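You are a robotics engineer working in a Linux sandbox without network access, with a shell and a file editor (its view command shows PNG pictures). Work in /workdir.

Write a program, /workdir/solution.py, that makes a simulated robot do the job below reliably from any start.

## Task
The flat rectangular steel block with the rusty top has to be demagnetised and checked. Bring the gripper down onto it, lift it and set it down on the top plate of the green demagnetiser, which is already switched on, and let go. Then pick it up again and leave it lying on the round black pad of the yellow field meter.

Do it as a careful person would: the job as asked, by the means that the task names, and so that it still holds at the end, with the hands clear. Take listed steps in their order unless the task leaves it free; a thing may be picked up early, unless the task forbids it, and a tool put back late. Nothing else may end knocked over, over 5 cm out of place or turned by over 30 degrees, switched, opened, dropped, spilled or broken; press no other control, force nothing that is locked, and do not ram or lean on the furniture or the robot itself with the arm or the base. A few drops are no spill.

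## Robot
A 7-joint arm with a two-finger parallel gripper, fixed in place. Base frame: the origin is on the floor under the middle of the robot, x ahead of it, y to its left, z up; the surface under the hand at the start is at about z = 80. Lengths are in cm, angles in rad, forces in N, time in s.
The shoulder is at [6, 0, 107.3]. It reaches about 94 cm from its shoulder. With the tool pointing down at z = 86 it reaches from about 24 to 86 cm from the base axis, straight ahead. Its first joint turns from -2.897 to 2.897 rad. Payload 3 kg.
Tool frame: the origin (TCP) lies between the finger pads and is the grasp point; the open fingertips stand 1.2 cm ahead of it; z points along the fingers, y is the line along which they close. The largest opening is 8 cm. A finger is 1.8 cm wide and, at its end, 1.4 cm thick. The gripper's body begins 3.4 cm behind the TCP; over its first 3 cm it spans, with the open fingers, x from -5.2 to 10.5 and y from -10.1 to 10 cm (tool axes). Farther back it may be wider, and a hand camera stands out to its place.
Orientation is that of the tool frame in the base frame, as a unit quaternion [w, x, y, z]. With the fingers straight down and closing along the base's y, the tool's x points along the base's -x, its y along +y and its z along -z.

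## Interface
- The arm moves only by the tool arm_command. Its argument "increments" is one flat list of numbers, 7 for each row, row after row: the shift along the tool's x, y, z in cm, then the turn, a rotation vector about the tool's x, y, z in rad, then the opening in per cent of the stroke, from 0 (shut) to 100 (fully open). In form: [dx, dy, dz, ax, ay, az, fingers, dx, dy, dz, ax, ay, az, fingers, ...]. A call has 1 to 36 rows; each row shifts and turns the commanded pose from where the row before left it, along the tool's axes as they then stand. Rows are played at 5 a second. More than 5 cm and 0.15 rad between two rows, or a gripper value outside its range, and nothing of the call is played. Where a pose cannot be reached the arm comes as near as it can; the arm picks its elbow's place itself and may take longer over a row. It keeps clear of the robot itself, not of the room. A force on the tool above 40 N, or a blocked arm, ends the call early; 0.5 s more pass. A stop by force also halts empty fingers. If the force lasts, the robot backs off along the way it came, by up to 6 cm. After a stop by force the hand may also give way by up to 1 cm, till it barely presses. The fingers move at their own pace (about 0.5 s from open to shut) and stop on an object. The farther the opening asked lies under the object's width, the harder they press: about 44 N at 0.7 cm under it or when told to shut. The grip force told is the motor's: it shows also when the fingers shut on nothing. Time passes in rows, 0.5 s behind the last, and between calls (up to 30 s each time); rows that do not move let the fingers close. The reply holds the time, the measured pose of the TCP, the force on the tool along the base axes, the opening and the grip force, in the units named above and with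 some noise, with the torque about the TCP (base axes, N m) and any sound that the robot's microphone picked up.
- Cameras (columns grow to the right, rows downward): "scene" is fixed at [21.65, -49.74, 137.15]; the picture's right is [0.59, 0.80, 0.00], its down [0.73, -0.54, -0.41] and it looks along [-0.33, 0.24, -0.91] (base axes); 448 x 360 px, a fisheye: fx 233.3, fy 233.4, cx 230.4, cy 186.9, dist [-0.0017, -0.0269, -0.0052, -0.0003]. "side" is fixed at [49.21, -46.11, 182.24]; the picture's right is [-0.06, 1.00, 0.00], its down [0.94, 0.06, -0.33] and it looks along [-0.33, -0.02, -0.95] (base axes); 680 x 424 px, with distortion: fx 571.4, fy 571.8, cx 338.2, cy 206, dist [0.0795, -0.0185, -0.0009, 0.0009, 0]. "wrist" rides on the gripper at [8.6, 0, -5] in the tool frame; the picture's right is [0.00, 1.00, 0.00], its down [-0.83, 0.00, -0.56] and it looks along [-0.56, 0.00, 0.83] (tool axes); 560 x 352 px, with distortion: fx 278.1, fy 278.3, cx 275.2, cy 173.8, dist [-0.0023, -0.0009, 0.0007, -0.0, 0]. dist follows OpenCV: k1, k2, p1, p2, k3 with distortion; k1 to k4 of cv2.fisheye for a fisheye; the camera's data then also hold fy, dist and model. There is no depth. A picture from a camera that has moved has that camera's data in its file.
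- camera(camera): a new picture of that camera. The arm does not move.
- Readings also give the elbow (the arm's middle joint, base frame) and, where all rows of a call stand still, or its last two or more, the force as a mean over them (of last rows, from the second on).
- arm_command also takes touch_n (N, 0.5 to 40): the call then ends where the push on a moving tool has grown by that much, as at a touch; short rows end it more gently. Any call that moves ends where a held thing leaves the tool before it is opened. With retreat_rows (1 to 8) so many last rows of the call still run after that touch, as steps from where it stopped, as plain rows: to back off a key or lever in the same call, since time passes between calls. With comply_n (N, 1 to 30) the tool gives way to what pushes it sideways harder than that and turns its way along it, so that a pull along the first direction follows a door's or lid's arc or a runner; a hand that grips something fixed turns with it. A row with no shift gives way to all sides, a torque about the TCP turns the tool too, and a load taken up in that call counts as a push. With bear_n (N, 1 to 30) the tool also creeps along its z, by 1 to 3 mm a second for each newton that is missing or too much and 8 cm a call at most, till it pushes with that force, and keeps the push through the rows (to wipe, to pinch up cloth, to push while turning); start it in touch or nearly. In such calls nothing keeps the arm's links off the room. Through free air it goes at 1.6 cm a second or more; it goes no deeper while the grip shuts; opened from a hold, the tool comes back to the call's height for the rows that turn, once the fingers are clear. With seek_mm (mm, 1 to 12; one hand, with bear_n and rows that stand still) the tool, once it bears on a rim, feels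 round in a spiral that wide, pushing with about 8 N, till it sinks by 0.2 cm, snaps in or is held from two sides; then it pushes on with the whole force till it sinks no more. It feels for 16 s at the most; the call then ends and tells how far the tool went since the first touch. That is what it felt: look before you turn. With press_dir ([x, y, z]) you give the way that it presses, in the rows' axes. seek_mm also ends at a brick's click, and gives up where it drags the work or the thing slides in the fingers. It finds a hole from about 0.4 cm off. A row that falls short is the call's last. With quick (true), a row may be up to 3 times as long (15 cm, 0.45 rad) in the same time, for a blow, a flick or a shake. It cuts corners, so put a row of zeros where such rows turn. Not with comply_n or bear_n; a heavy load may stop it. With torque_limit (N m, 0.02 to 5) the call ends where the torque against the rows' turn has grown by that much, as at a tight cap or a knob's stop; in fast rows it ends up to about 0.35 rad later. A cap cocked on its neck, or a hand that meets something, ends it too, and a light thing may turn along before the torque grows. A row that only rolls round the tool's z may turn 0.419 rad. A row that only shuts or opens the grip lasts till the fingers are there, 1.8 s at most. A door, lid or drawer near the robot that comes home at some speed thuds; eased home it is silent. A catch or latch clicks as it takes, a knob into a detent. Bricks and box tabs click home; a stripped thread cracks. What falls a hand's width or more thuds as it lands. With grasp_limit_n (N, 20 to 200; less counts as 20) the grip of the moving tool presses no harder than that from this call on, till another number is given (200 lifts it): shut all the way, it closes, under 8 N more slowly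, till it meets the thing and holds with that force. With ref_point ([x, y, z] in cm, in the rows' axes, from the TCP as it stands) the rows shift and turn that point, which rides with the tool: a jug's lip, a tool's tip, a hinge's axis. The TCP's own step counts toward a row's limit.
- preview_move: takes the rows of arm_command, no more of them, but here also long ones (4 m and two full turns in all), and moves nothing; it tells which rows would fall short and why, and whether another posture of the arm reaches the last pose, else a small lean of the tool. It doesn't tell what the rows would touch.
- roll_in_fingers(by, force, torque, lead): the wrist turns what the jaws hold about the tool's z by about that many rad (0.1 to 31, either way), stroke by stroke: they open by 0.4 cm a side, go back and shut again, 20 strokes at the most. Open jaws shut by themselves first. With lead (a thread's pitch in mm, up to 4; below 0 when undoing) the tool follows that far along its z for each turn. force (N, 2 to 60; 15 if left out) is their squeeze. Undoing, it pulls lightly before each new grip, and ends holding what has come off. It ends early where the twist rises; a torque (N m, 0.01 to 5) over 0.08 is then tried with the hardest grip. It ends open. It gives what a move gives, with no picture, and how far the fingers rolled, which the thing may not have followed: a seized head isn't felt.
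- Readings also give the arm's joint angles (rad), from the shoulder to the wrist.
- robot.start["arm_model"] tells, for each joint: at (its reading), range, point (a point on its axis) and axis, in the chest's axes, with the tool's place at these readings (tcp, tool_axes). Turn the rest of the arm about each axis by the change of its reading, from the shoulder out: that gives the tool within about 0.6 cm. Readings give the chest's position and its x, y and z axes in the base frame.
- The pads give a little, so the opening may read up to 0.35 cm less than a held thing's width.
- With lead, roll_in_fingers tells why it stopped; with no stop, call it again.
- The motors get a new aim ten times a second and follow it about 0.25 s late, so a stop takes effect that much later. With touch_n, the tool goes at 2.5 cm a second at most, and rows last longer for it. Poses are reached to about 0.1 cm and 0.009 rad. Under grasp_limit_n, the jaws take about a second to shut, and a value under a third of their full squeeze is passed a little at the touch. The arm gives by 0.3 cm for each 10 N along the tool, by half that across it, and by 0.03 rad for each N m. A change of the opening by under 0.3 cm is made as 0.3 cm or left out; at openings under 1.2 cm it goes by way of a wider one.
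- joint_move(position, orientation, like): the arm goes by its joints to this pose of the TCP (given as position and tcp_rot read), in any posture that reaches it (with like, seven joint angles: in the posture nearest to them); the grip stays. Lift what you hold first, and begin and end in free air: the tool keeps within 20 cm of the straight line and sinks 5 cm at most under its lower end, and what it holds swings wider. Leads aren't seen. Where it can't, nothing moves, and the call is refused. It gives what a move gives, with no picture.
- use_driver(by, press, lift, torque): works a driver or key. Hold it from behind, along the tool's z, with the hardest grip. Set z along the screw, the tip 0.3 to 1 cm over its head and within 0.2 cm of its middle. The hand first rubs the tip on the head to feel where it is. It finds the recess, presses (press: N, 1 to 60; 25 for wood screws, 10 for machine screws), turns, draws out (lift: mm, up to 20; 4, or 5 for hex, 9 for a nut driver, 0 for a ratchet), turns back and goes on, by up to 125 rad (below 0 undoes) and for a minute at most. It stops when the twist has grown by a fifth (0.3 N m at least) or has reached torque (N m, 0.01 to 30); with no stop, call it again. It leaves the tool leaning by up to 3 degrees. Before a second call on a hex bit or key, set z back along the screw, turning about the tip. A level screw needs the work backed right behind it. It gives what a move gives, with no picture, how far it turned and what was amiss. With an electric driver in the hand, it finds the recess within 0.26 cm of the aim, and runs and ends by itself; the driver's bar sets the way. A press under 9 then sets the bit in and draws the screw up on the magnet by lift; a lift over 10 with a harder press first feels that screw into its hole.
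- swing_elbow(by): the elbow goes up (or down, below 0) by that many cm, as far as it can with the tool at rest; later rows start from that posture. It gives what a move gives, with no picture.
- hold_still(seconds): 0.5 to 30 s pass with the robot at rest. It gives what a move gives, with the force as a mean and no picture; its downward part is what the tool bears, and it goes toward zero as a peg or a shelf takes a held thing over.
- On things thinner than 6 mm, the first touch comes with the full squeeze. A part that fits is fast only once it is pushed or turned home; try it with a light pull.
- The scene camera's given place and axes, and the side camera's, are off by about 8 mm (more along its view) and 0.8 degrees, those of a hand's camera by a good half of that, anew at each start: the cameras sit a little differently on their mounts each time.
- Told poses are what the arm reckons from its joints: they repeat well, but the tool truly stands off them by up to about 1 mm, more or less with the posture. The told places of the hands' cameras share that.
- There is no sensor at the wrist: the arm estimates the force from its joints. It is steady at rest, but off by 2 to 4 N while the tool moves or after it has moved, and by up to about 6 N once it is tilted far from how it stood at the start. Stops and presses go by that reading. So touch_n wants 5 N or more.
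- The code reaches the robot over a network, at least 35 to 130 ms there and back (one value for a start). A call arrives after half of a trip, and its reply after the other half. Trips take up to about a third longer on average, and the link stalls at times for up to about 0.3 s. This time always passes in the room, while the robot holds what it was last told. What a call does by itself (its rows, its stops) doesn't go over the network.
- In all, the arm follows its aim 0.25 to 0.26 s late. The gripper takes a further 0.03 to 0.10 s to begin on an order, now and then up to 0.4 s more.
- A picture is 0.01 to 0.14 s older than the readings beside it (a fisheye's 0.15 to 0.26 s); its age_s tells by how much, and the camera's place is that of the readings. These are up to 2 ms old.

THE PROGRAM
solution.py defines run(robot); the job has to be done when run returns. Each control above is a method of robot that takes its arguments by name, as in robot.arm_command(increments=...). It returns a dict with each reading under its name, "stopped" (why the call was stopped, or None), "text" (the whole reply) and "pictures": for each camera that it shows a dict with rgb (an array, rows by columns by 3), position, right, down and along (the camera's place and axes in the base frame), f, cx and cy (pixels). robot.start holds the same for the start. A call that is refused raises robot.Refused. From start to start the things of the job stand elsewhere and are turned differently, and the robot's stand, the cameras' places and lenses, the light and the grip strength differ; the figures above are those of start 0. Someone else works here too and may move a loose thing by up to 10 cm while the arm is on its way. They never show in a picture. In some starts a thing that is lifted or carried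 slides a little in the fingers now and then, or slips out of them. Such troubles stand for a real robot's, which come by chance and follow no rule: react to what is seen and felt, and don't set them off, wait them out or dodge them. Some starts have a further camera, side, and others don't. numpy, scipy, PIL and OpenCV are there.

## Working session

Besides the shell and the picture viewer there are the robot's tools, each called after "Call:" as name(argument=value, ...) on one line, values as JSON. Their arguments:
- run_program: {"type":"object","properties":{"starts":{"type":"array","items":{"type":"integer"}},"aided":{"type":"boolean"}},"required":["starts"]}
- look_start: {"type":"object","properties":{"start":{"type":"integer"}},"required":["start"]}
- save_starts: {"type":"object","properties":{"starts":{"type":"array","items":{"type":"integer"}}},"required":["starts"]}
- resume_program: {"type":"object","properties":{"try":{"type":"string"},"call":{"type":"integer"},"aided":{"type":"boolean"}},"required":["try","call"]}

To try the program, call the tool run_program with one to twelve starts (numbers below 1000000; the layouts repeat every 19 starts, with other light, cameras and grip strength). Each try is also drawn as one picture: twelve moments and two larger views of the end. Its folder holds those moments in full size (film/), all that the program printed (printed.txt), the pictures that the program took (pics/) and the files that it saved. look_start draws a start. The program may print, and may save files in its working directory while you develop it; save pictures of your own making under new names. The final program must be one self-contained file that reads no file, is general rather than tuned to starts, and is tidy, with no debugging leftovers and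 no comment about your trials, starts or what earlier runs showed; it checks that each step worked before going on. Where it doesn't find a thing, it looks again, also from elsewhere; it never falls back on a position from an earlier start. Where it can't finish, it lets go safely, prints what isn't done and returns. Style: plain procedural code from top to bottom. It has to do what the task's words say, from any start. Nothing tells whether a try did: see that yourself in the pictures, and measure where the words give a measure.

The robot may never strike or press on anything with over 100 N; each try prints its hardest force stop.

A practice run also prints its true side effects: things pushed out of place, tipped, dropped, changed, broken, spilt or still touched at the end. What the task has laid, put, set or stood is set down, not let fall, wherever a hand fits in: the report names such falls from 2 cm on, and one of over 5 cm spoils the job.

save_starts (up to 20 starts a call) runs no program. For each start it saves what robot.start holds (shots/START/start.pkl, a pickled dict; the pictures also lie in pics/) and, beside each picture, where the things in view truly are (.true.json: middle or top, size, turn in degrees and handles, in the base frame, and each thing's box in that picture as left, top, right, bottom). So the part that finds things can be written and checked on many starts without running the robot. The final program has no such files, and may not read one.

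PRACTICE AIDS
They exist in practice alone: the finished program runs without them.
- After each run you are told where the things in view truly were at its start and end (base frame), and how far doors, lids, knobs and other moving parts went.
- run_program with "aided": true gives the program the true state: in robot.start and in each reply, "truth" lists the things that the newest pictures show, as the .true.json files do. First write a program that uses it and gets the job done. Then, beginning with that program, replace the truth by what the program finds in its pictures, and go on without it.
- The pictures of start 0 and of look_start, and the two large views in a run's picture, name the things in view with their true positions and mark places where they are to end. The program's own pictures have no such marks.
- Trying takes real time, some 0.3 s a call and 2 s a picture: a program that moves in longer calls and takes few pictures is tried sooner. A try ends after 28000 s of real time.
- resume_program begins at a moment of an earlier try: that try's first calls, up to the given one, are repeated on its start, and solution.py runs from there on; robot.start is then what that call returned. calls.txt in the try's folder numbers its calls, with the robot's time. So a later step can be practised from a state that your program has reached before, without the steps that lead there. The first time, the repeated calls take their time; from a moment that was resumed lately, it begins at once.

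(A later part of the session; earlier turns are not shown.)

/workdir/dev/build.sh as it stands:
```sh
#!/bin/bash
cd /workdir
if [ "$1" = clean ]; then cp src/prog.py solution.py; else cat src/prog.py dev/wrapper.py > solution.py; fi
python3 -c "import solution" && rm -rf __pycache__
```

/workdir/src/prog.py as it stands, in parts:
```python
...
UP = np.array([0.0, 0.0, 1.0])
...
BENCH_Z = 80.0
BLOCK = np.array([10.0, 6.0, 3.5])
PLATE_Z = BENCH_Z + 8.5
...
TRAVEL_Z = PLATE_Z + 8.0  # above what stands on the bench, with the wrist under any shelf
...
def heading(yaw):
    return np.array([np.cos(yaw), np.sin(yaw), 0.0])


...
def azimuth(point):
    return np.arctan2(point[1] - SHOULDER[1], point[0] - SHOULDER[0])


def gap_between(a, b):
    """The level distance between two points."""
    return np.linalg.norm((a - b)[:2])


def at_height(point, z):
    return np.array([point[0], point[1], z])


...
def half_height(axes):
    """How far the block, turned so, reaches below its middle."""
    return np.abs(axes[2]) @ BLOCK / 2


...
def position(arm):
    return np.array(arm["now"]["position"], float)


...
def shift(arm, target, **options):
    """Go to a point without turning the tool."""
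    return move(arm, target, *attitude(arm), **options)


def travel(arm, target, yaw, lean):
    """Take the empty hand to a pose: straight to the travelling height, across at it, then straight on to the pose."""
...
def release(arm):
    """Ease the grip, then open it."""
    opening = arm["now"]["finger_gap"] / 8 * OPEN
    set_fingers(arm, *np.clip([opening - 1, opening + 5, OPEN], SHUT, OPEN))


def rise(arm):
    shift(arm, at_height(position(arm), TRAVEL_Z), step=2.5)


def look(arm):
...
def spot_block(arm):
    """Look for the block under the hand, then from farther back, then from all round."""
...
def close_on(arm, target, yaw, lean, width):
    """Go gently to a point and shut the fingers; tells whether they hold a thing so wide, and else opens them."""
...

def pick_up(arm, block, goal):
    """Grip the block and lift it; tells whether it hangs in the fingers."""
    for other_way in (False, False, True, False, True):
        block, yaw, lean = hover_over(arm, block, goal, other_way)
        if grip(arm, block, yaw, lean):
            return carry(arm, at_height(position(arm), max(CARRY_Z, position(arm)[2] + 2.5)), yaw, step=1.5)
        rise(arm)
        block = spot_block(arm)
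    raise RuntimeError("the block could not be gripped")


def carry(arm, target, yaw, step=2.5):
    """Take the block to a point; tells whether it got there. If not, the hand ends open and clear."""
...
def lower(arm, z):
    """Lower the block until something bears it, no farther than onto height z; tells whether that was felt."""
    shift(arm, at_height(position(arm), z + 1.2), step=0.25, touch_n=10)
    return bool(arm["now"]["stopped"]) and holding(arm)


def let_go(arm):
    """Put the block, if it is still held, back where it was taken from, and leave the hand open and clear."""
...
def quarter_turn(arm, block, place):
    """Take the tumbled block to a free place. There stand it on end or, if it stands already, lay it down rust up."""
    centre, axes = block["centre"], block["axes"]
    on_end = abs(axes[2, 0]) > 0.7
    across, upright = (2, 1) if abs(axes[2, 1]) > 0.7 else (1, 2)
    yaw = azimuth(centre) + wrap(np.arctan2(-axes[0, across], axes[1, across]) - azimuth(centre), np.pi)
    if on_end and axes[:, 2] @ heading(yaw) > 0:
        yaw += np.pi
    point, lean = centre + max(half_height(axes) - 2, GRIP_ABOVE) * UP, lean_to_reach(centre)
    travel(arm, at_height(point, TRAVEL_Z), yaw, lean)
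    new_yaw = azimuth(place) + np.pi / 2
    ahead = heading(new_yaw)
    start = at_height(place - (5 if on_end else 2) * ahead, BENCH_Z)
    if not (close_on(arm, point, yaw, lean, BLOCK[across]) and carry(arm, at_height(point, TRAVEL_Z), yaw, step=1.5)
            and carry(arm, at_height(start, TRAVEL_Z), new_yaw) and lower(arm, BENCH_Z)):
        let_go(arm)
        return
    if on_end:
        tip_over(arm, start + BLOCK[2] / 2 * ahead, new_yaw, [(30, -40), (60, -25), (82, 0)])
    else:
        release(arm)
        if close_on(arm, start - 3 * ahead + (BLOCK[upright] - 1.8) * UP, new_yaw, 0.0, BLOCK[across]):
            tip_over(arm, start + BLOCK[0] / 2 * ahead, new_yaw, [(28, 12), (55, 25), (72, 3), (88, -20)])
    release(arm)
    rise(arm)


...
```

Call:
run_program(starts=[200,201,202,203,204,205,206,207,208,209,210,211])

```text
start 200: the program ran to its end; ended at 98 s after 51 calls; force stops 0; side effects: none; picture: runs/018_start200/film.png
truly, at the start (base frame, cm): flat steel block middle [46.6, 51.6, 81.7], turned -9.0 degrees; demagnetiser plate top [82.5, -2.0, 88.5], turned -90.0 degrees; field meter pad top [45.0, 12.1, 84.2], turned -90.0 degrees; steel bush middle [56.5, 29.6, 82.0], turned -100.0 degrees; field meter middle [44.0, 12.1, 82.1], turned -90.0 degrees; field meter on key middle [38.9, 8.3, 84.1], slid to -0.0 (shut 0.0, open 0.2); steel bush middle [60.0, 21.6, 82.5], turned -92.0 degrees; tare key middle [65.3, 42.9, 85.0], slid to -0.0 (shut 0.0, open 0.2); steel bush middle [56.5, 13.6, 83.0], turned -84.0 degrees
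truly, at the end (base frame, cm): flat steel block middle [45.0, 12.1, 85.9], turned 90.0 degrees; demagnetiser plate top [82.5, -2.0, 88.5], turned -90.0 degrees; field meter pad top [45.0, 12.1, 84.2], turned -90.0 degrees; field meter on key middle [38.9, 8.3, 84.1], slid to -0.0 (shut 0.0, open 0.2); field meter middle [44.1, 12.1, 82.1], turned -90.0 degrees; steel bush middle [56.5, 13.6, 83.0], turned -84.0 degrees; steel bush middle [60.0, 21.6, 82.5], turned -92.0 degrees; steel bush middle [56.5, 29.6, 82.0], turned -100.0 degrees; wire brush middle [69.0, 12.1, 82.0], turned -88.0 degrees; grease tin middle [69.0, 31.6, 81.7], turned -90.0 degrees; demagnetiser switch middle [73.9, -9.4, 84.4], turned to 22.0 degrees (shut -22.0, open 22.0); tare key middle [65.3, 42.9, 85.0], slid to -0.0 (shut 0.0, open 0.2)
truly, parts that move: field meter on key slides from 0 (shut) to 2 (open) mm: -0 at the start, -0 to -0 on the way, -0 at the end; tare key slides from 0 (shut) to 2 (open) mm: -0 at the start, -0 to -0 on the way, -0 at the end; gauge probe slides from 0 (shut) to 105 (open) mm: 0 at the start, 0 to 0 on the way, 0 at the end; demagnetiser switch turns from -22 (shut) to 22 (open) degrees: 22 at the start, 22 to 22 on the way, 22 at the end; spray bottle trigger turns from 0 (shut) to 20 (open) degrees: -0 at the start, -0 to -0 on the way, -0 at the end
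Done: set the block on the demagnetiser and let go
Done: leave the block on the field meter's pad

start 201: the program ran to its end; ended at 92 s after 55 calls; force stops 0; side effects: flat block was dropped, not set down; flat steel block was let fall 11 cm into its place; picture: runs/018_start201/film.png
truly, at the start (base frame, cm): flat steel block middle [43.1, 27.2, 81.7], turned 90.0 degrees; demagnetiser plate top [87.5, -2.0, 88.5], turned -90.0 degrees; field meter pad top [50.0, 11.1, 84.2], turned -90.0 degrees; field meter on key middle [43.9, 7.3, 84.1], slid to -0.0 (shut 0.0, open 0.2); field meter middle [49.0, 11.1, 82.1], turned -90.0 degrees; steel bush middle [61.5, 28.6, 82.0], turned -100.0 degrees; steel bush middle [61.5, 12.6, 83.0], turned -84.0 degrees; steel bush middle [65.0, 20.6, 82.5], turned -92.0 degrees; tare key middle [70.3, 41.9, 85.0], slid to -0.0 (shut 0.0, open 0.2)
truly, at the end (base frame, cm): flat steel block middle [59.2, 16.5, 81.7], turned 62.0 degrees; demagnetiser plate top [87.5, -2.0, 88.5], turned -90.0 degrees; field meter pad top [46.7, 10.1, 84.2], turned -79.0 degrees; steel bush middle [62.7, 12.2, 83.0], turned -97.0 degrees; steel bush middle [66.4, 21.7, 82.5], turned -74.0 degrees; steel bush middle [61.5, 28.6, 82.0], turned -100.0 degrees; field meter middle [45.7, 9.9, 82.1], turned -79.0 degrees; wire brush middle [74.0, 11.1, 82.0], turned -88.0 degrees; field meter on key middle [41.4, 5.2, 84.1], slid to -0.0 (shut 0.0, open 0.2); grease tin middle [74.0, 30.6, 81.7], turned -90.0 degrees; tare key middle [70.3, 41.9, 85.0], slid to -0.0 (shut 0.0, open 0.2); demagnetiser switch middle [78.9, -9.4, 84.4], turned to 22.0 degrees (shut -22.0, open 22.0); parts scale middle [83.3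, 49.1, 83.4], turned -90.0 degrees
truly, parts that move: field meter on key slides from 0 (shut) to 2 (open) mm: -0 at the start, -0 to -0 on the way, -0 at the end; tare key slides from 0 (shut) to 2 (open) mm: -0 at the start, -0 to -0 on the way, -0 at the end; gauge probe slides from 0 (shut) to 105 (open) mm: 0 at the start, 0 to 0 on the way, 0 at the end; demagnetiser switch turns from -22 (shut) to 22 (open) degrees: 22 at the start, 22 to 22 on the way, 22 at the end; spray bottle trigger turns from 0 (shut) to 20 (open) degrees: -0 at the start, -0 to -0 on the way, -0 at the end; bench light switch turns from -22 (shut) to 22 (open) degrees: -22 at the start, -22 to -22 on the way, -22 at the end
Stopped: the block could not be gripped. Not done: set the block on the demagnetiser and let go; leave the block on the field meter's pad.

start 202: the program ran to its end; ended at 84 s after 45 calls; force stops 0; side effects: none; picture: runs/018_start202/film.png
truly, at the start (base frame, cm): flat steel block middle [41.1, 32.5, 81.7], turned -97.0 degrees; demagnetiser plate top [87.5, 3.0, 88.5], turned -90.0 degrees; field meter pad top [41.5, 0.0, 84.2], turned -90.0 degrees; steel bush middle [53.0, 1.5, 83.0], turned -84.0 degrees; field meter middle [40.5, 0.0, 82.1], turned -90.0 degrees; steel bush middle [56.5, 9.5, 82.5], turned -92.0 degrees; steel bush middle [53.0, 17.5, 82.0], turned -100.0 degrees; field meter on key middle [35.4, -3.8, 84.1], slid to -0.0 (shut 0.0, open 0.2); grease tin middle [65.5, 19.5, 81.7], turned -90.0 degrees; tare key middle [61.8, 30.8, 85.0], slid to -0.0 (shut 0.0, open 0.2); wire brush middle [65.5, 0.0, 82.0], turned -88.0 degrees; demagnetiser switch middle [78.9, -4.4, 84.4], turned to 22.0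 degrees (shut -22.0, open 22.0)
truly, at the end (base frame, cm): flat steel block middle [41.6, 0.1, 85.9], turned -90.0 degrees; demagnetiser plate top [87.5, 3.0, 88.5], turned -90.0 degrees; field meter pad top [41.5, 0.0, 84.2], turned -90.0 degrees; field meter on key middle [35.4, -3.8, 84.1], slid to -0.0 (shut 0.0, open 0.2); field meter middle [40.6, 0.0, 82.1], turned -90.0 degrees; steel bush middle [53.0, 1.5, 83.0], turned -84.0 degrees; steel bush middle [56.5, 9.5, 82.5], turned -92.0 degrees; steel bush middle [53.0, 17.5, 82.0], turned -100.0 degrees; wire brush middle [65.5, 0.0, 82.0], turned -88.0 degrees; gauge zero button middle [53.1, -35.2, 109.3], slid to -0.0 (shut 0.0, open 0.4); grease tin middle [65.5, 19.5, 81.7], turned -90.0 degrees; gauge probe middle [56.5, -37.0, 105.5], slid to 0.0 (shut 0.0, open 10.5); gauge on button middle [53.1, -38.8, 109.3], slid to -0.0 (shut 0.0, open 0.4); tare key middle [61.8, 30.8, 85.0], slid to -0.0 (shut 0.0, open 0.2); height gauge middle [59.0, -37.0, 104.7], turned -90.0 degrees; demagnetiser switch middle [78.9, -4.4, 84.4], turned to 22.0 degrees (shut -22.0, open 22.0)
truly, parts that move: field meter on key slides from 0 (shut) to 2 (open) mm: -0 at the start, -0 to -0 on the way, -0 at the end; tare key slides from 0 (shut) to 2 (open) mm: -0 at the start, -0 to -0 on the way, -0 at the end; demagnetiser switch turns from -22 (shut) to 22 (open) degrees: 22 at the start, 22 to 22 on the way, 22 at the end; gauge zero button slides from 0 (shut) to 4 (open) mm: -0 at the start, -0 to -0 on the way, -0 at the end; gauge probe slides from 0 (shut) to 105 (open) mm: 0 at the start, 0 to 0 on the way, 0 at the end; gauge on button slides from 0 (shut) to 4 (open) mm: -0 at the start, -0 to -0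 on the way, -0 at the end; spray bottle trigger turns from 0 (shut) to 20 (open) degrees: -0 at the start, -0 to -0 on the way, -0 at the end; bench light switch turns from -22 (shut) to 22 (open) degrees: -22 at the start, -22 to -22 on the way, -22 at the end
Done: set the block on the demagnetiser and let go
Done: leave the block on the field meter's pad

start 203: the program ran to its end; ended at 80 s after 45 calls; force stops 0; side effects: none; picture: runs/018_start203/film.png
truly, at the start (base frame, cm): flat steel block middle [27.5, 43.6, 81.7], turned -58.0 degrees; demagnetiser plate top [66.8, 56.9, 88.5], turned -45.0 degrees; field meter pad top [47.3, 23.4, 84.2], turned -45.0 degrees; field meter on key middle [45.7, 16.4, 84.1], slid to -0.0 (shut 0.0, open 0.2); field meter middle [46.6, 22.7, 82.1], turned -45.0 degrees; steel bush middle [54.4, 32.6, 83.0], turned -39.0 degrees; gauge probe middle [73.2, 6.7, 105.5], slid to 0.0 (shut 0.0, open 10.5); steel bush middle [51.2, 40.7, 82.5], turned -47.0 degrees; steel bush middle [43.0, 43.9, 82.0], turned -55.0 degrees; gauge lever middle [73.1, -0.9, 115.7], turned to 0.0 degrees (shut 0.0, open 70.0); height gauge middle [74.9, 8.5, 104.7], turned -45.0 degrees; wire brush middle [64.3, 40.4, 82.0], turned -43.0 degrees; bench light switch middle [79.1, 35.3, 129.0], turned to -22.0 degrees (shut -22.0, open 22.0); demagnetiser switch middle [66.0, 45.7, 84.4], turned to 22.0 degrees (shut -22.0, open 22.0); grease tin middle [50.5, 54.2, 81.7], turned -45.0 degrees
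truly, at the end (base frame, cm): flat steel block middle [47.3, 23.4, 85.9], turned -45.0 degrees; demagnetiser plate top [66.8, 56.9, 88.5], turned -45.0 degrees; field meter pad top [47.3, 23.4, 84.2], turned -45.0 degrees; field meter on key middle [45.7, 16.4, 84.1], slid to -0.0 (shut 0.0, open 0.2); field meter middle [46.6, 22.8, 82.1], turned -45.0 degrees; steel bush middle [54.4, 32.6, 83.0], turned -39.0 degrees; steel bush middle [51.2, 40.7, 82.5], turned -47.0 degrees; steel bush middle [43.0, 43.9, 82.0], turned -55.0 degrees; wire brush middle [64.3, 40.4, 82.0], turned -43.0 degrees; height gauge middle [74.9, 8.5, 104.7], turned -45.0 degrees; demagnetiser switch middle [66.0, 45.7, 84.4], turned to 22.0 degrees (shut -22.0, open 22.0); gauge lever middle [73.1, -0.9, 115.7], turned to 0.0 degrees (shut 0.0, open 70.0); grease tin middle [50.5, 54.2, 81.7], turned -45.0 degrees; tare key middle [39.9, 59.6, 85.0], slid to -0.0 (shut 0.0, open 0.2); bench light switch middle [79.1, 35.3, 129.0], turned to -22.0 degrees (shut -22.0, open 22.0)
truly, parts that move: field meter on key slides from 0 (shut) to 2 (open) mm: -0 at the start, -0 to -0 on the way, -0 at the end; gauge probe slides from 0 (shut) to 105 (open) mm: 0 at the start, 0 to 0 on the way, 0 at the end; gauge lever turns from 0 (shut) to 70 (open) degrees: 0 at the start, 0 to 0 on the way, 0 at the end; bench light switch turns from -22 (shut) to 22 (open) degrees: -22 at the start, -22 to -22 on the way, -22 at the end; demagnetiser switch turns from -22 (shut) to 22 (open) degrees: 22 at the start, 22 to 22 on the way, 22 at the end; tare key slides from 0 (shut) to 2 (open) mm: -0 at the start, -0 to -0 on the way, -0 at the end; spray bottle trigger turns from 0 (shut) to 20 (open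) degrees: -0 at the start, -0 to -0 on the way, -0 at the end; top drawer slides from 0 (shut) to 400 (open) mm: 0 at the start, 0 to 0 on the way, 0 at the end
Done: set the block on the demagnetiser and let go
Done: leave the block on the field meter's pad

start 204: the program ran to its end; ended at 92 s after 49 calls; force stops 0; side effects: none; picture: runs/018_start204/film.png
truly, at the start (base frame, cm): flat steel block middle [39.3, 40.5, 81.7], turned -49.0 degrees; demagnetiser plate top [82.5, -2.0, 88.5], turned -90.0 degrees; field meter pad top [45.0, -9.5, 84.2], turned -90.0 degrees; steel bush middle [56.5, 8.0, 82.0], turned -100.0 degrees; field meter middle [44.0, -9.5, 82.1], turned -90.0 degrees; tare key middle [65.3, 21.3, 85.0], slid to -0.0 (shut 0.0, open 0.2); steel bush middle [60.0, 0.0, 82.5], turned -92.0 degrees; field meter on key middle [38.9, -13.3, 84.1], slid to -0.0 (shut 0.0, open 0.2); steel bush middle [56.5, -8.0, 83.0], turned -84.0 degrees; grease tin middle [69.0, 10.0, 81.7], turned -90.0 degrees; flanged stub middle [56.5, 39.5, 82.2], turned -90.0 degrees
truly, at the end (base frame, cm): flat steel block middle [45.0, -9.6, 85.9], turned -91.0 degrees; demagnetiser plate top [82.5, -2.0, 88.5], turned -90.0 degrees; field meter pad top [45.0, -9.5, 84.2], turned -90.0 degrees; field meter on key middle [38.9, -13.3, 84.1], slid to -0.0 (shut 0.0, open 0.2); field meter middle [44.1, -9.5, 82.1], turned -90.0 degrees; steel bush middle [56.5, -8.0, 83.0], turned -84.0 degrees; steel bush middle [60.0, 0.0, 82.5], turned -92.0 degrees; steel bush middle [56.5, 8.0, 82.0], turned -100.0 degrees; wire brush middle [69.0, -9.5, 82.0], turned -88.0 degrees; gauge probe middle [51.5, -42.0, 105.5], slid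 to 0.0 (shut 0.0, open 10.5); demagnetiser switch middle [73.9, -9.4, 84.4], turned to 22.0 degrees (shut -22.0, open 22.0); height gauge middle [54.0, -42.0, 104.7], turned -90.0 degrees; grease tin middle [69.0, 10.0, 81.7], turned -90.0 degrees; tare key middle [65.3, 21.3, 85.0], slid to -0.0 (shut 0.0, open 0.2)
truly, parts that move: tare key slides from 0 (shut) to 2 (open) mm: -0 at the start, -0 to -0 on the way, -0 at the end; field meter on key slides from 0 (shut) to 2 (open) mm: -0 at the start, -0 to -0 on the way, -0 at the end; gauge probe slides from 0 (shut) to 105 (open) mm: 0 at the start, 0 to 0 on the way, 0 at the end; demagnetiser switch turns from -22 (shut) to 22 (open) degrees: 22 at the start, 22 to 22 on the way, 22 at the end; spray bottle trigger turns from 0 (shut) to 20 (open) degrees: -0 at the start, -0 to -0 on the way, -0 at the end
Done: set the block on the demagnetiser and let go
Done: leave the block on the field meter's pad

start 205: the program ran to its end; ended at 98 s after 52 calls; force stops 0; side effects: none; picture: runs/018_start205/film.png
truly, at the start (base frame, cm): flat steel block middle [29.3, 53.7, 81.7], turned -128.0 degrees; demagnetiser plate top [82.5, -2.0, 88.5], turned -90.0 degrees; field meter pad top [45.0, 10.4, 84.2], turned -90.0 degrees; field meter on key middle [38.9, 6.6, 84.1], slid to -0.0 (shut 0.0, open 0.2); field meter middle [44.0, 10.4, 82.1], turned -90.0 degrees; steel bush middle [56.5, 11.9, 83.0], turned -84.0 degrees; gauge zero button middle [48.1, -40.2, 109.3], slid to -0.0 (shut 0.0, open 0.4); gauge on button middle [48.1, -43.8, 109.3], slid to -0.0 (shut 0.0, open 0.4); steel bush middle [60.0, 19.9, 82.5], turned -92.0 degrees
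truly, at the end (base frame, cm): flat steel block middle [45.1, 10.3, 85.9], turned -89.0 degrees; demagnetiser plate top [82.5, -2.0, 88.5], turned -90.0 degrees; field meter pad top [45.0, 10.4, 84.2], turned -90.0 degrees; field meter on key middle [38.9, 6.6, 84.1], slid to -0.0 (shut 0.0, open 0.2); field meter middle [44.0, 10.4, 82.1], turned -90.0 degrees; steel bush middle [56.5, 11.9, 83.0], turned -84.0 degrees; steel bush middle [60.0, 19.9, 82.5], turned -92.0 degrees; steel bush middle [56.5, 27.9, 82.0], turned -100.0 degrees; wire brush middle [69.0, 10.4, 82.0], turned -88.0 degrees; grease tin middle [69.0, 29.9, 81.7], turned -90.0 degrees; demagnetiser switch middle [73.9, -9.4, 84.4], turned to 22.0 degrees (shut -22.0, open 22.0); tare key middle [65.3, 41.2, 85.0], slid to -0.0 (shut 0.0, open 0.2)
truly, parts that move: field meter on key slides from 0 (shut) to 2 (open) mm: -0 at the start, -0 to -0 on the way, -0 at the end; gauge zero button slides from 0 (shut) to 4 (open) mm: -0 at the start, -0 to -0 on the way, -0 at the end; gauge on button slides from 0 (shut) to 4 (open) mm: -0 at the start, -0 to -0 on the way, -0 at the end; tare key slides from 0 (shut) to 2 (open) mm: -0 at the start, -0 to -0 on the way, -0 at the end; demagnetiser switch turns from -22 (shut) to 22 (open) degrees: 22 at the start, 22 to 22 on the way, 22 at the end; spray bottle trigger turns from 0 (shut) to 20 (open) degrees: -0 at the start, -0 to -0 on the way, -0 at the end
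Done: set the block on the demagnetiser and let go
Done: leave the block on the field meter's pad

start 206: the program ran to its end; ended at 89 s after 47 calls; force stops 0; side effects: none; picture: runs/018_start206/film.png
truly, at the start (base frame, cm): flat steel block middle [33.6, 52.5, 81.7], turned 92.0 degrees; demagnetiser plate top [77.5, -7.0, 88.5], turned -90.0 degrees; field meter pad top [40.0, 8.4, 84.2], turned -90.0 degrees; steel bush middle [51.5, 9.9, 83.0], turned -84.0 degrees; demagnetiser switch middle [68.9, -14.4, 84.4], turned to 22.0 degrees (shut -22.0, open 22.0); wire brush middle [64.0, 8.4, 82.0], turned -88.0 degrees; field meter on key middle [33.9, 4.6, 84.1], slid to -0.0 (shut 0.0, open 0.2); field meter middle [39.0, 8.4, 82.1], turned -90.0 degrees; steel bush middle [55.0, 17.9, 82.5], turned -92.0 degrees; gauge probe middle [46.5, -47.0, 105.5], slid to 0.0 (shut 0.0, open 10.5); bath cleaner bottle middle [74.0, -17.0, 140.9], turned -90.0 degrees; steel bush middle [51.5, 25.9, 82.0], turned -100.0 degrees; height gauge middle [49.0, -47.0, 104.7], turned -90.0 degrees; spray bottle trigger middle [79.4, -40.4, 108.5], turned to -0.0 degrees (shut 0.0, open 20.0); demagnetiser plug middle [90.8, -25.0, 96.0], turned -90.0 degrees; parts bin middle [79.5, 9.0, 138.5], turned -89.0 degrees
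truly, at the end (base frame, cm): flat steel block middle [40.1, 8.3, 85.9], turned 90.0 degrees; demagnetiser plate top [77.5, -7.0, 88.5], turned -90.0 degrees; field meter pad top [40.0, 8.4, 84.2], turned -90.0 degrees; field meter on key middle [33.9, 4.6, 84.1], slid to -0.0 (shut 0.0, open 0.2); field meter middle [39.0, 8.4, 82.1], turned -90.0 degrees; steel bush middle [51.5, 9.9, 83.0], turned -84.0 degrees; steel bush middle [55.0, 17.9, 82.5], turned -92.0 degrees; steel bush middle [51.5, 25.9, 82.0], turned -100.0 degrees; wire brush middle [64.0, 8.4, 82.0], turned -88.0 degrees; grease tin middle [64.0, 27.9, 81.7], turned -90.0 degrees; tare key middle [60.3, 39.2, 85.0], slid to -0.0 (shut 0.0, open 0.2); demagnetiser switch middle [68.9, -14.4, 84.4], turned to 22.0 degrees (shut -22.0, open 22.0)
truly, parts that move: demagnetiser switch turns from -22 (shut) to 22 (open) degrees: 22 at the start, 22 to 22 on the way, 22 at the end; field meter on key slides from 0 (shut) to 2 (open) mm: -0 at the start, -0 to -0 on the way, -0 at the end; gauge probe slides from 0 (shut) to 105 (open) mm: 0 at the start, 0 to 0 on the way, 0 at the end; spray bottle trigger turns from 0 (shut) to 20 (open) degrees: -0 at the start, -0 to -0 on the way, -0 at the end; tare key slides from 0 (shut) to 2 (open) mm: -0 at the start, -0 to -0 on the way, -0 at the end
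Done: set the block on the demagnetiser and let go
Done: leave the block on the field meter's pad

start 207: the program ran to its end; ended at 88 s after 49 calls; force stops 0; side effects: none; picture: runs/018_start207/film.png
truly, at the start (base frame, cm): flat steel block middle [43.0, 55.5, 81.7], turned -97.0 degrees; demagnetiser plate top [87.5, 3.0, 88.5], turned -90.0 degrees; field meter pad top [50.0, 9.9, 84.2], turned -90.0 degrees; field meter on key middle [43.9, 6.1, 84.1], slid to -0.0 (shut 0.0, open 0.2); field meter middle [49.0, 9.9, 82.1], turned -90.0 degrees; steel bush middle [61.5, 27.4, 82.0], turned -100.0 degrees; steel bush middle [61.5, 11.4, 83.0], turned -84.0 degrees; steel bush middle [65.0, 19.4, 82.5], turned -92.0 degrees
truly, at the end (base frame, cm): flat steel block middle [50.1, 9.9, 85.9], turned -90.0 degrees; demagnetiser plate top [87.5, 3.0, 88.5], turned -90.0 degrees; field meter pad top [50.0, 9.9, 84.2], turned -90.0 degrees; field meter on key middle [43.9, 6.1, 84.1], slid to -0.0 (shut 0.0, open 0.2); field meter middle [49.1, 9.9, 82.1], turned -90.0 degrees; steel bush middle [61.5, 11.4, 83.0], turned -84.0 degrees; steel bush middle [65.0, 19.4, 82.5], turned -92.0 degrees; steel bush middle [61.5, 27.4, 82.0], turned -100.0 degrees; wire brush middle [74.0, 9.9, 82.0], turned -88.0 degrees; demagnetiser switch middle [78.9, -4.4, 84.4], turned to 22.0 degrees (shut -22.0, open 22.0); grease tin middle [74.0, 29.4, 81.7], turned -90.0 degrees; tare key middle [70.3, 40.7, 85.0], slid to -0.0 (shut 0.0, open 0.2)
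truly, parts that move: field meter on key slides from 0 (shut) to 2 (open) mm: -0 at the start, -0 to -0 on the way, -0 at the end; demagnetiser switch turns from -22 (shut) to 22 (open) degrees: 22 at the start, 22 to 22 on the way, 22 at the end; tare key slides from 0 (shut) to 2 (open) mm: -0 at the start, -0 to -0 on the way, -0 at the end; spray bottle trigger turns from 0 (shut) to 20 (open) degrees: -0 at the start, -0 to -0 on the way, -0 at the end; bench light switch turns from -22 (shut) to 22 (open) degrees: -22 at the start, -22 to -22 on the way, -22 at the end
Done: set the block on the demagnetiser and let go
Done: leave the block on the field meter's pad

start 208: the program ran to its end; ended at 86 s after 47 calls; force stops 0; side effects: none; picture: runs/018_start208/film.png
truly, at the start (base frame, cm): flat steel block middle [32.8, 51.8, 81.7], turned 18.0 degrees; demagnetiser plate top [82.5, -2.0, 88.5], turned -90.0 degrees; field meter pad top [45.0, 13.3, 84.2], turned -90.0 degrees; field meter on key middle [38.9, 9.5, 84.1], slid to -0.0 (shut 0.0, open 0.2); field meter middle [44.0, 13.3, 82.1], turned -90.0 degrees; steel bush middle [56.5, 14.8, 83.0], turned -84.0 degrees; demagnetiser switch middle [73.9, -9.4, 84.4], turned to 22.0 degrees (shut -22.0, open 22.0); wire brush middle [69.0, 13.3, 82.0], turned -88.0 degrees; gauge zero button middle [48.1, -40.2, 109.3], slid to -0.0 (shut 0.0, open 0.4); gauge probe middle [51.5, -42.0, 105.5], slid to 0.0 (shut 0.0, open 10.5); steel bush middle [60.0, 22.8, 82.5], turned -92.0 degrees; gauge on button middle [48.1, -43.8, 109.3], slid to -0.0 (shut 0.0, open 0.4); height gauge middle [54.0, -42.0, 104.7], turned -90.0 degrees; bath cleaner bottle middle [79.0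, -12.0, 140.9], turned -90.0 degrees; gauge lever middle [46.0, -47.4, 115.7], turned to 0.0 degrees (shut 0.0, open 70.0); steel bush middle [56.5, 30.8, 82.0], turned -100.0 degrees
truly, at the end (base frame, cm): flat steel block middle [45.2, 13.3, 85.9], turned 90.0 degrees; demagnetiser plate top [82.5, -2.0, 88.5], turned -90.0 degrees; field meter pad top [45.0, 13.3, 84.2], turned -90.0 degrees; field meter on key middle [38.9, 9.5, 84.1], slid to -0.0 (shut 0.0, open 0.2); field meter middle [44.0, 13.3, 82.1], turned -90.0 degrees; steel bush middle [56.5, 14.8, 83.0], turned -84.0 degrees; steel bush middle [60.0, 22.8, 82.5], turned -92.0 degrees; steel bush middle [56.5, 30.8, 82.0], turned -100.0 degrees; wire brush middle [69.0, 13.3, 82.0], turned -88.0 degrees; grease tin middle [69.0, 32.8, 81.7], turned -90.0 degrees; tare key middle [65.3, 44.1, 85.0], slid to -0.0 (shut 0.0, open 0.2); demagnetiser switch middle [73.9, -9.4, 84.4], turned to 22.0 degrees (shut -22.0, open 22.0)
truly, parts that move: field meter on key slides from 0 (shut) to 2 (open) mm: -0 at the start, -0 to -0 on the way, -0 at the end; demagnetiser switch turns from -22 (shut) to 22 (open) degrees: 22 at the start, 22 to 22 on the way, 22 at the end; gauge zero button slides from 0 (shut) to 4 (open) mm: -0 at the start, -0 to -0 on the way, -0 at the end; gauge probe slides from 0 (shut) to 105 (open) mm: 0 at the start, 0 to 0 on the way, 0 at the end; gauge on button slides from 0 (shut) to 4 (open) mm: -0 at the start, -0 to -0 on the way, -0 at the end; gauge lever turns from 0 (shut) to 70 (open) degrees: 0 at the start, 0 to 0 on the way, 0 at the end; tare key slides from 0 (shut) to 2 (open) mm: -0 at the start, -0 to -0 on the way, -0 at the end; spray bottle trigger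 turns from 0 (shut) to 20 (open) degrees: -0 at the start, -0 to -0 on the way, -0 at the end
Done: set the block on the demagnetiser and let go
Done: leave the block on the field meter's pad

start 209: the program ran to its end; ended at 144 s after 64 calls; force stops 0; side effects: none; picture: runs/018_start209/film.png
truly, at the start (base frame, cm): flat steel block middle [38.6, -44.5, 81.7], turned 80.0 degrees; demagnetiser plate top [-2.0, -82.5, 88.5], turned 180.0 degrees; field meter pad top [6.8, -45.0, 84.2], turned 180.0 degrees; field meter on key middle [3.0, -38.9, 84.1], slid to -0.0 (shut 0.0, open 0.2); field meter middle [6.8, -44.0, 82.1], turned 180.0 degrees; steel bush middle [8.3, -56.5, 83.0], turned -174.0 degrees; gauge zero button middle [-40.2, -48.1, 109.3], slid to -0.0 (shut 0.0, open 0.4); steel bush middle [16.3, -60.0, 82.5], turned 178.0 degrees; gauge probe middle [-42.0, -51.5, 105.5], slid to 0.0 (shut 0.0, open 10.5); wire brush middle [6.8, -69.0, 82.0], turned -178.0 degrees; steel bush middle [24.3, -56.5, 82.0], turned 170.0 degrees; demagnetiser switch middle [-9.4, -73.9, 84.4], turned to 22.0 degrees (shut -22.0, open 22.0); height gauge middle [-42.0, -54.0, 104.7], turned 180.0 degrees; gauge lever middle [-47.4, -46.0, 115.7], turned to 0.0 degrees (shut 0.0, open 70.0)
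truly, at the end (base frame, cm): flat steel block middle [6.8, -45.0, 85.9], turned 179.0 degrees; demagnetiser plate top [-2.0, -82.5, 88.5], turned 180.0 degrees; field meter pad top [6.8, -45.0, 84.2], turned 180.0 degrees; field meter on key middle [3.0, -38.9, 84.1], slid to -0.0 (shut 0.0, open 0.2); field meter middle [6.8, -44.1, 82.1], turned 180.0 degrees; steel bush middle [8.3, -56.5, 83.0], turned -174.0 degrees; steel bush middle [16.3, -60.0, 82.5], turned 178.0 degrees; steel bush middle [24.3, -56.5, 82.0], turned 170.0 degrees; wire brush middle [6.8, -69.0, 82.0], turned -178.0 degrees; grease tin middle [26.3, -69.0, 81.7], turned 180.0 degrees; demagnetiser switch middle [-9.4, -73.9, 84.4], turned to 22.0 degrees (shut -22.0, open 22.0); tare key middle [37.6, -65.3, 85.0], slid to -0.0 (shut 0.0, open 0.2)
truly, parts that move: field meter on key slides from 0 (shut) to 2 (open) mm: -0 at the start, -0 to -0 on the way, -0 at the end; gauge zero button slides from 0 (shut) to 4 (open) mm: -0 at the start, -0 to -0 on the way, -0 at the end; gauge probe slides from 0 (shut) to 105 (open) mm: 0 at the start, 0 to 0 on the way, 0 at the end; demagnetiser switch turns from -22 (shut) to 22 (open) degrees: 22 at the start, 22 to 22 on the way, 22 at the end; gauge lever turns from 0 (shut) to 70 (open) degrees: 0 at the start, 0 to 0 on the way, 0 at the end; tare key slides from 0 (shut) to 2 (open) mm: -0 at the start, -0 to -0 on the way, -0 at the end; spray bottle trigger turns from 0 (shut) to 20 (open) degrees: -0 at the start, -0 to -0 on the way, -0 at the end
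Done: set the block on the demagnetiser and let go
Done: leave the block on the field meter's pad

start 210: the program ran to its end; ended at 90 s after 49 calls; force stops 0; side effects: none; picture: runs/018_start210/film.png
truly, at the start (base frame, cm): flat steel block middle [34.1, 32.8, 81.7], turned -115.0 degrees; demagnetiser plate top [82.5, -2.0, 88.5], turned -90.0 degrees; field meter pad top [34.7, -5.0, 84.2], turned -90.0 degrees; steel bush middle [46.2, 12.5, 82.0], turned -100.0 degrees; steel bush middle [49.7, 4.5, 82.5], turned -92.0 degrees; tare key middle [55.0, 25.8, 85.0], slid to -0.0 (shut 0.0, open 0.2); steel bush middle [46.2, -3.5, 83.0], turned -84.0 degrees; field meter middle [33.7, -5.0, 82.1], turned -90.0 degrees; grease tin middle [58.7, 14.5, 81.7], turned -90.0 degrees; field meter on key middle [28.6, -8.8, 84.1], slid to -0.0 (shut 0.0, open 0.2); wire brush middle [58.7, -5.0, 82.0], turned -88.0 degrees; flanged stub middle [46.2, 44.0, 82.2], turned -90.0 degrees; parts scale middle [68.0, 33.0, 83.4], turned -90.0 degrees
truly, at the end (base frame, cm): flat steel block middle [34.7, -5.1, 85.9], turned -89.0 degrees; demagnetiser plate top [82.5, -2.0, 88.5], turned -90.0 degrees; field meter pad top [34.7, -5.0, 84.2], turned -90.0 degrees; field meter on key middle [28.6, -8.8, 84.1], slid to -0.0 (shut 0.0, open 0.2); field meter middle [33.8, -5.0, 82.1], turned -90.0 degrees; steel bush middle [46.2, -3.5, 83.0], turned -84.0 degrees; steel bush middle [49.7, 4.5, 82.5], turned -92.0 degrees; steel bush middle [46.2, 12.5, 82.0], turned -100.0 degrees; wire brush middle [58.7, -5.0, 82.0], turned -88.0 degrees; gauge zero button middle [48.1, -40.2, 109.3], slid to -0.0 (shut 0.0, open 0.4); grease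 tin middle [58.7, 14.5, 81.7], turned -90.0 degrees; gauge probe middle [51.5, -42.0, 105.5], slid to 0.0 (shut 0.0, open 10.5); gauge on button middle [48.1, -43.8, 109.3], slid to -0.0 (shut 0.0, open 0.4); tare key middle [55.0, 25.8, 85.0], slid to -0.0 (shut 0.0, open 0.2); height gauge middle [54.0, -42.0, 104.7], turned -90.0 degrees; demagnetiser switch middle [73.9, -9.4, 84.4], turned to 22.0 degrees (shut -22.0, open 22.0)
truly, parts that move: tare key slides from 0 (shut) to 2 (open) mm: -0 at the start, -0 to -0 on the way, -0 at the end; field meter on key slides from 0 (shut) to 2 (open) mm: -0 at the start, -0 to -0 on the way, -0 at the end; gauge zero button slides from 0 (shut) to 4 (open) mm: -0 at the start, -0 to -0 on the way, -0 at the end; gauge probe slides from 0 (shut) to 105 (open) mm: 0 at the start, 0 to 0 on the way, 0 at the end; gauge on button slides from 0 (shut) to 4 (open) mm: -0 at the start, -0 to -0 on the way, -0 at the end; demagnetiser switch turns from -22 (shut) to 22 (open) degrees: 22 at the start, 22 to 22 on the way, 22 at the end
Done: set the block on the demagnetiser and let go
Done: leave the block on the field meter's pad

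start 211: the program ran to its end; ended at 91 s after 52 calls; force stops 0; side effects: none; picture: runs/018_start211/film.png
truly, at the start (base frame, cm): flat steel block middle [53.6, 18.4, 81.7], turned -29.0 degrees; demagnetiser plate top [77.5, -7.0, 88.5], turned -90.0 degrees; field meter pad top [44.0, -10.0, 84.2], turned -90.0 degrees; bench light switch middle [70.9, -31.0, 129.0], turned to -22.0 degrees (shut -22.0, open 22.0); bath cleaner bottle middle [74.0, -17.0, 140.9], turned -90.0 degrees; height gauge middle [49.0, -47.0, 104.7], turned -90.0 degrees; field meter on key middle [37.9, -13.8, 84.1], slid to -0.0 (shut 0.0, open 0.2); steel bush middle [55.5, -8.5, 83.0], turned -84.0 degrees; spray bottle trigger middle [79.4, -40.4, 108.5], turned to -0.0 degrees (shut 0.0, open 20.0); field meter middle [43.0, -10.0, 82.1], turned -90.0 degrees; measuring jug middle [78.0, -31.0, 138.8], turned 10.0 degrees; demagnetiser switch middle [68.9, -14.4, 84.4], turned to 22.0 degrees (shut -22.0, open 22.0); wire brush middle [68.0, -10.0, 82.0], turned -88.0 degrees; steel bush middle [59.0, -0.5, 82.5], turned -92.0 degrees; bottle cap middle [74.0, -17.0, 148.3], turned -90.0 degrees; oil can middle [79.0, -5.0, 142.3], turned -10.0 degrees
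truly, at the end (base frame, cm): flat steel block middle [44.0, -10.0, 85.9], turned 90.0 degrees; demagnetiser plate top [77.5, -7.0, 88.5], turned -90.0 degrees; field meter pad top [44.0, -10.0, 84.2], turned -90.0 degrees; field meter on key middle [37.9, -13.8, 84.1], slid to -0.0 (shut 0.0, open 0.2); field meter middle [43.1, -10.0, 82.1], turned -90.0 degrees; steel bush middle [55.5, -8.5, 83.0], turned -84.0 degrees; steel bush middle [59.0, -0.5, 82.5], turned -92.0 degrees; steel bush middle [55.5, 7.5, 82.0], turned -100.0 degrees; demagnetiser switch middle [68.9, -14.4, 84.4], turned to 22.0 degrees (shut -22.0, open 22.0); wire brush middle [68.0, -10.0, 82.0], turned -88.0 degrees; grease tin middle [68.0, 9.5, 81.7], turned -90.0 degrees; height gauge middle [49.0, -47.0, 104.7], turned -90.0 degrees; tare key middle [64.1, 20.6, 85.0], slid to -0.0 (shut 0.0, open 0.2); bench light switch middle [70.9, -31.0, 129.0], turned to -22.0 degrees (shut -22.0, open 22.0)
truly, parts that move: bench light switch turns from -22 (shut) to 22 (open) degrees: -22 at the start, -22 to -22 on the way, -22 at the end; field meter on key slides from 0 (shut) to 2 (open) mm: -0 at the start, -0 to -0 on the way, -0 at the end; spray bottle trigger turns from 0 (shut) to 20 (open) degrees: -0 at the start, -0 to -0 on the way, -0 at the end; demagnetiser switch turns from -22 (shut) to 22 (open) degrees: 22 at the start, 22 to 22 on the way, 22 at the end; gauge probe slides from 0 (shut) to 105 (open) mm: 0 at the start, 0 to 0 on the way, 0 at the end; tare key slides from 0 (shut) to 2 (open) mm: -0 at the start, -0 to -0 on the way, -0 at the end
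Done: set the block on the demagnetiser and let go
Done: leave the block on the field meter's pad
```

View /workdir/runs/018_start201/film.png

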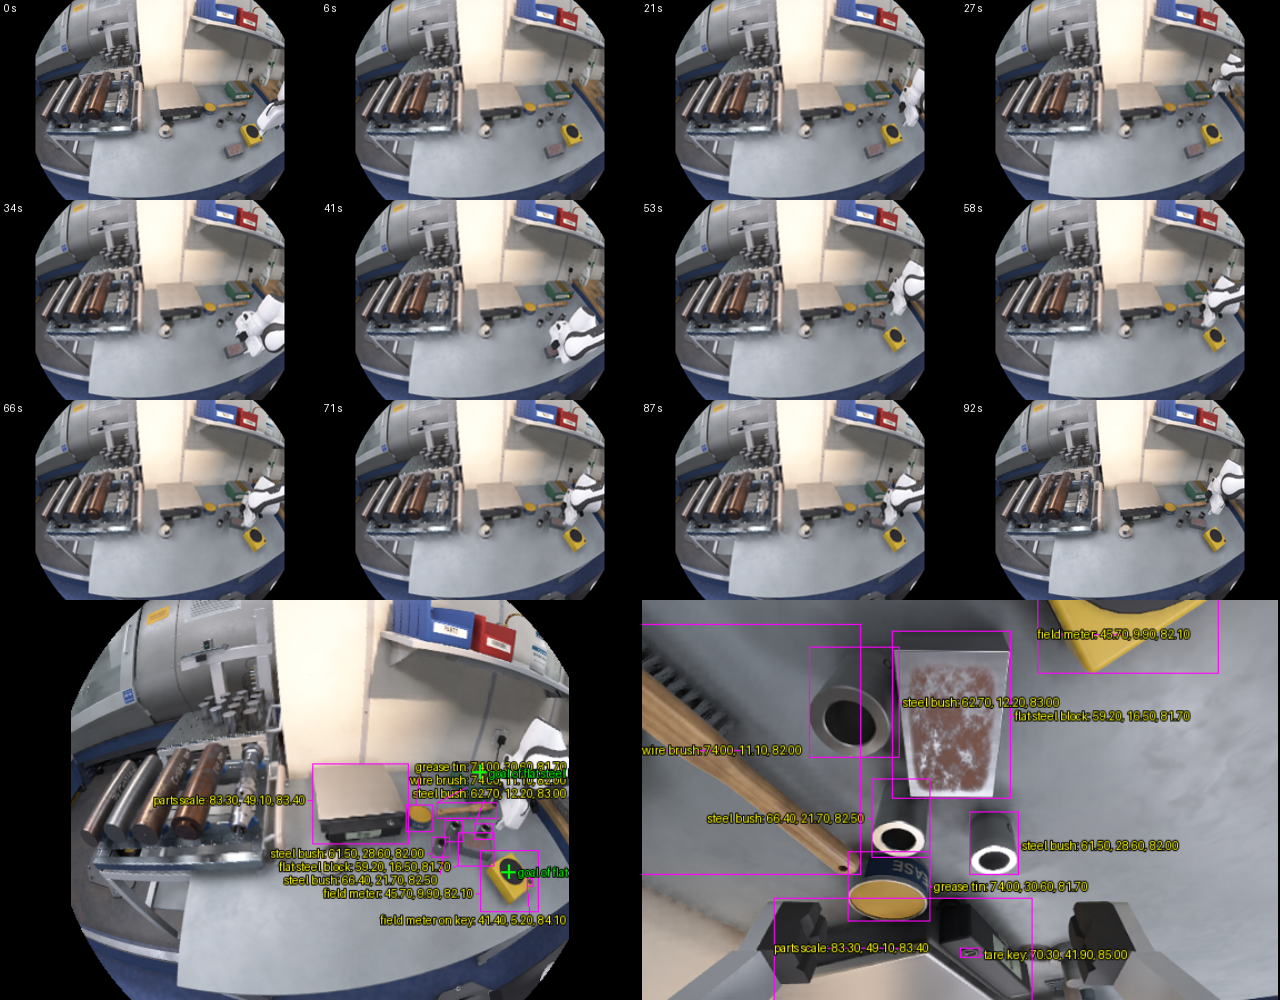

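```bash
cd /workdir && cat runs/018_start201/calls.txt | tr '\n' ';' | cut -c1-1800; echo; ls runs/018_start201 runs/018_start201/pics | head -80 | tr '\n' ' '
```

```text
1 2.4 s arm_command;2 2.5 s camera;3 6.0 s arm_command;4 6.1 s camera;5 8.4 s arm_command;6 8.4 s camera;7 10.7 s arm_command;8 13.7 s arm_command;9 13.8 s camera;10 16.8 s arm_command;11 16.9 s camera;12 21.1 s arm_command;13 21.1 s camera;14 24.7 s arm_command;15 24.8 s camera;16 26.8 s arm_command;17 30.6 s arm_command;18 30.7 s camera;19 33.8 s arm_command;20 33.9 s camera;21 38.7 s arm_command;22 40.5 s arm_command;23 40.6 s camera;24 43.6 s arm_command;25 46.5 s arm_command;26 48.3 s arm_command;27 49.9 s arm_command;28 50.0 s camera;29 53.1 s arm_command;30 53.1 s camera;31 55.9 s arm_command;32 55.9 s camera;33 58.4 s arm_command;34 60.4 s arm_command;35 60.5 s camera;36 63.3 s arm_command;37 63.3 s camera;38 65.9 s arm_command;39 67.9 s arm_command;40 68.0 s camera;41 71.0 s arm_command;42 71.1 s camera;43 73.8 s arm_command;44 75.8 s arm_command;45 75.9 s camera;46 78.9 s arm_command;47 79.0 s camera;48 81.6 s arm_command;49 83.6 s arm_command;50 83.7 s camera;51 86.8 s arm_command;52 86.8 s camera;53 89.6 s arm_command;54 91.6 s arm_command;55 91.7 s camera;

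runs/018_start201: calls.txt film film.png pics printed.txt solution.py  runs/018_start201/pics: 000_scene.json 000_scene.png 000_side.json 000_side.png 000_wrist.json 000_wrist.png 002_wrist.json 002_wrist.png 005_wrist.json 005_wrist.png 007_wrist.json 007_wrist.png 011_wrist.json 011_wrist.png 013_wrist.json 013_wrist.png 016_wrist.json 016_wrist.png 018_wrist.json 018_wrist.png 022_wrist.json 022_wrist.png 025_wrist.json 025_wrist.png 029_wrist.json 029_wrist.png 035_wrist.json 035_wrist.png 038_wrist.json 038_wrist.png 040_wrist.json 040_wrist.png 044_wrist.json 044_wrist.png 046_wrist.json 046_wrist.png 050_wrist.json 050_wrist.png 053_wrist.json 053_wrist.png 056_wrist.json 056_wrist.png 059_wrist.json 059_wrist.png 062_wrist.json 062_wrist.png 065_wrist.json 065_wrist.png 068_wrist.json 068_wrist.png 
```

```bash
cd /workdir && cp src/prog.py dev/prog_v5.py && python3 - <<'E'
p='src/prog.py'; s=open(p).read()
def rep(a,b):
    global s
    assert s.count(a)==1,(s.count(a),a)
    s=s.replace(a,b)
rep('''def pick_up(arm, block, goal):
''','''def draw_clear(arm, block, yaw, lean, width):
    """Where something beside the block stops a finger, grip nearer an end and slide the block's middle to there."""
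    top = block["centre"] + (half_height(block["axes"]) - 0.5) * UP
    for offset in (2.0, -2.0, 3.5, -3.5):
        slide = offset * heading(yaw)
        travel(arm, at_height(top + slide, TRAVEL_Z), yaw, lean)
        if close_on(arm, top + slide, yaw, lean, width):
            shift(arm, position(arm) + slide, step=0.4, touch_n=20)
            release(arm)
            break
    rise(arm)


def pick_up(arm, block, goal):
''')
rep('''        rise(arm)
        block = spot_block(arm)
    raise RuntimeError("the block could not be gripped")
''','''        hindered = arm["now"]["stopped"] and block["centre"][2] < PLATE_Z
        rise(arm)
        missed, block = block, spot_block(arm)
        if hindered and gap_between(block["centre"], missed["centre"]) < 0.7:
            draw_clear(arm, block, yaw, lean, BLOCK[1])
            block = spot_block(arm)
    raise RuntimeError("the block could not be gripped")
''')
rep('''    travel(arm, at_height(point, TRAVEL_Z), yaw, lean)
    new_yaw = azimuth(place) + np.pi / 2
''','''    travel(arm, at_height(point, TRAVEL_Z), yaw, lean)
    if not close_on(arm, point, yaw, lean, BLOCK[across]):
        if arm["now"]["stopped"] and not on_end:
            draw_clear(arm, block, yaw, lean, BLOCK[across])
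        else:
            rise(arm)
        return
    new_yaw = azimuth(place) + np.pi / 2
''')
rep('''    if not (close_on(arm, point, yaw, lean, BLOCK[across]) and carry(arm, at_height(point, TRAVEL_Z), yaw, step=1.5)
            and carry(arm, at_height(start, TRAVEL_Z), new_yaw) and lower(arm, BENCH_Z)):
        let_go(arm)
        return
    if on_end:
''','''    if not (carry(arm, at_height(point, TRAVEL_Z), yaw, step=1.5) and carry(arm, at_height(start, TRAVEL_Z), new_yaw)):
        return
    if not lower(arm, BENCH_Z):
        let_go(arm)
        return
    if on_end:
''')
open(p,'w').write(s)
E
dev/build.sh
```

```text
(no output)
```

Call:
resume_program(try="018_start201", call=27, aided=true)

```text
start 201: the program ran to its end; ended at 161 s after 60 calls; force stops 0; side effects: none; picture: runs/019_start201/film.png
truly, at the start (base frame, cm): flat steel block middle [43.1, 27.2, 81.7], turned 90.0 degrees; demagnetiser plate top [87.5, -2.0, 88.5], turned -90.0 degrees; field meter pad top [50.0, 11.1, 84.2], turned -90.0 degrees; field meter on key middle [43.9, 7.3, 84.1], slid to -0.0 (shut 0.0, open 0.2); field meter middle [49.0, 11.1, 82.1], turned -90.0 degrees; steel bush middle [61.5, 28.6, 82.0], turned -100.0 degrees; steel bush middle [61.5, 12.6, 83.0], turned -84.0 degrees; steel bush middle [65.0, 20.6, 82.5], turned -92.0 degrees; tare key middle [70.3, 41.9, 85.0], slid to -0.0 (shut 0.0, open 0.2)
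truly, at the end (base frame, cm): flat steel block middle [46.5, 10.2, 85.9], turned 90.0 degrees; demagnetiser plate top [87.5, -2.0, 88.5], turned -90.0 degrees; field meter pad top [46.7, 10.2, 84.2], turned -79.0 degrees; field meter on key middle [41.5, 5.2, 84.1], slid to -0.0 (shut 0.0, open 0.2); field meter middle [45.8, 10.0, 82.1], turned -79.0 degrees; steel bush middle [62.5, 12.0, 83.0], turned -97.0 degrees; steel bush middle [66.8, 22.0, 82.5], turned -76.0 degrees; steel bush middle [61.5, 28.6, 82.0], turned -100.0 degrees; wire brush middle [74.0, 11.1, 82.0], turned -88.0 degrees; grease tin middle [74.0, 30.6, 81.7], turned -90.0 degrees; demagnetiser switch middle [78.9, -9.4, 84.4], turned to 22.0 degrees (shut -22.0, open 22.0); tare key middle [70.3, 41.9, 85.0], slid to -0.0 (shut 0.0, open 0.2)
truly, parts that move: field meter on key slides from 0 (shut) to 2 (open) mm: -0 at the start, -0 to -0 on the way, -0 at the end; tare key slides from 0 (shut) to 2 (open) mm: -0 at the start, -0 to -0 on the way, -0 at the end; demagnetiser switch turns from -22 (shut) to 22 (open) degrees: 22 at the start, 22 to 22 on the way, 22 at the end; spray bottle trigger turns from 0 (shut) to 20 (open) degrees: -0 at the start, -0 to -0 on the way, -0 at the end; bench light switch turns from -22 (shut) to 22 (open) degrees: -22 at the start, -22 to -22 on the way, -22 at the end
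Done: set the block on the demagnetiser and let go
Done: leave the block on the field meter's pad
```

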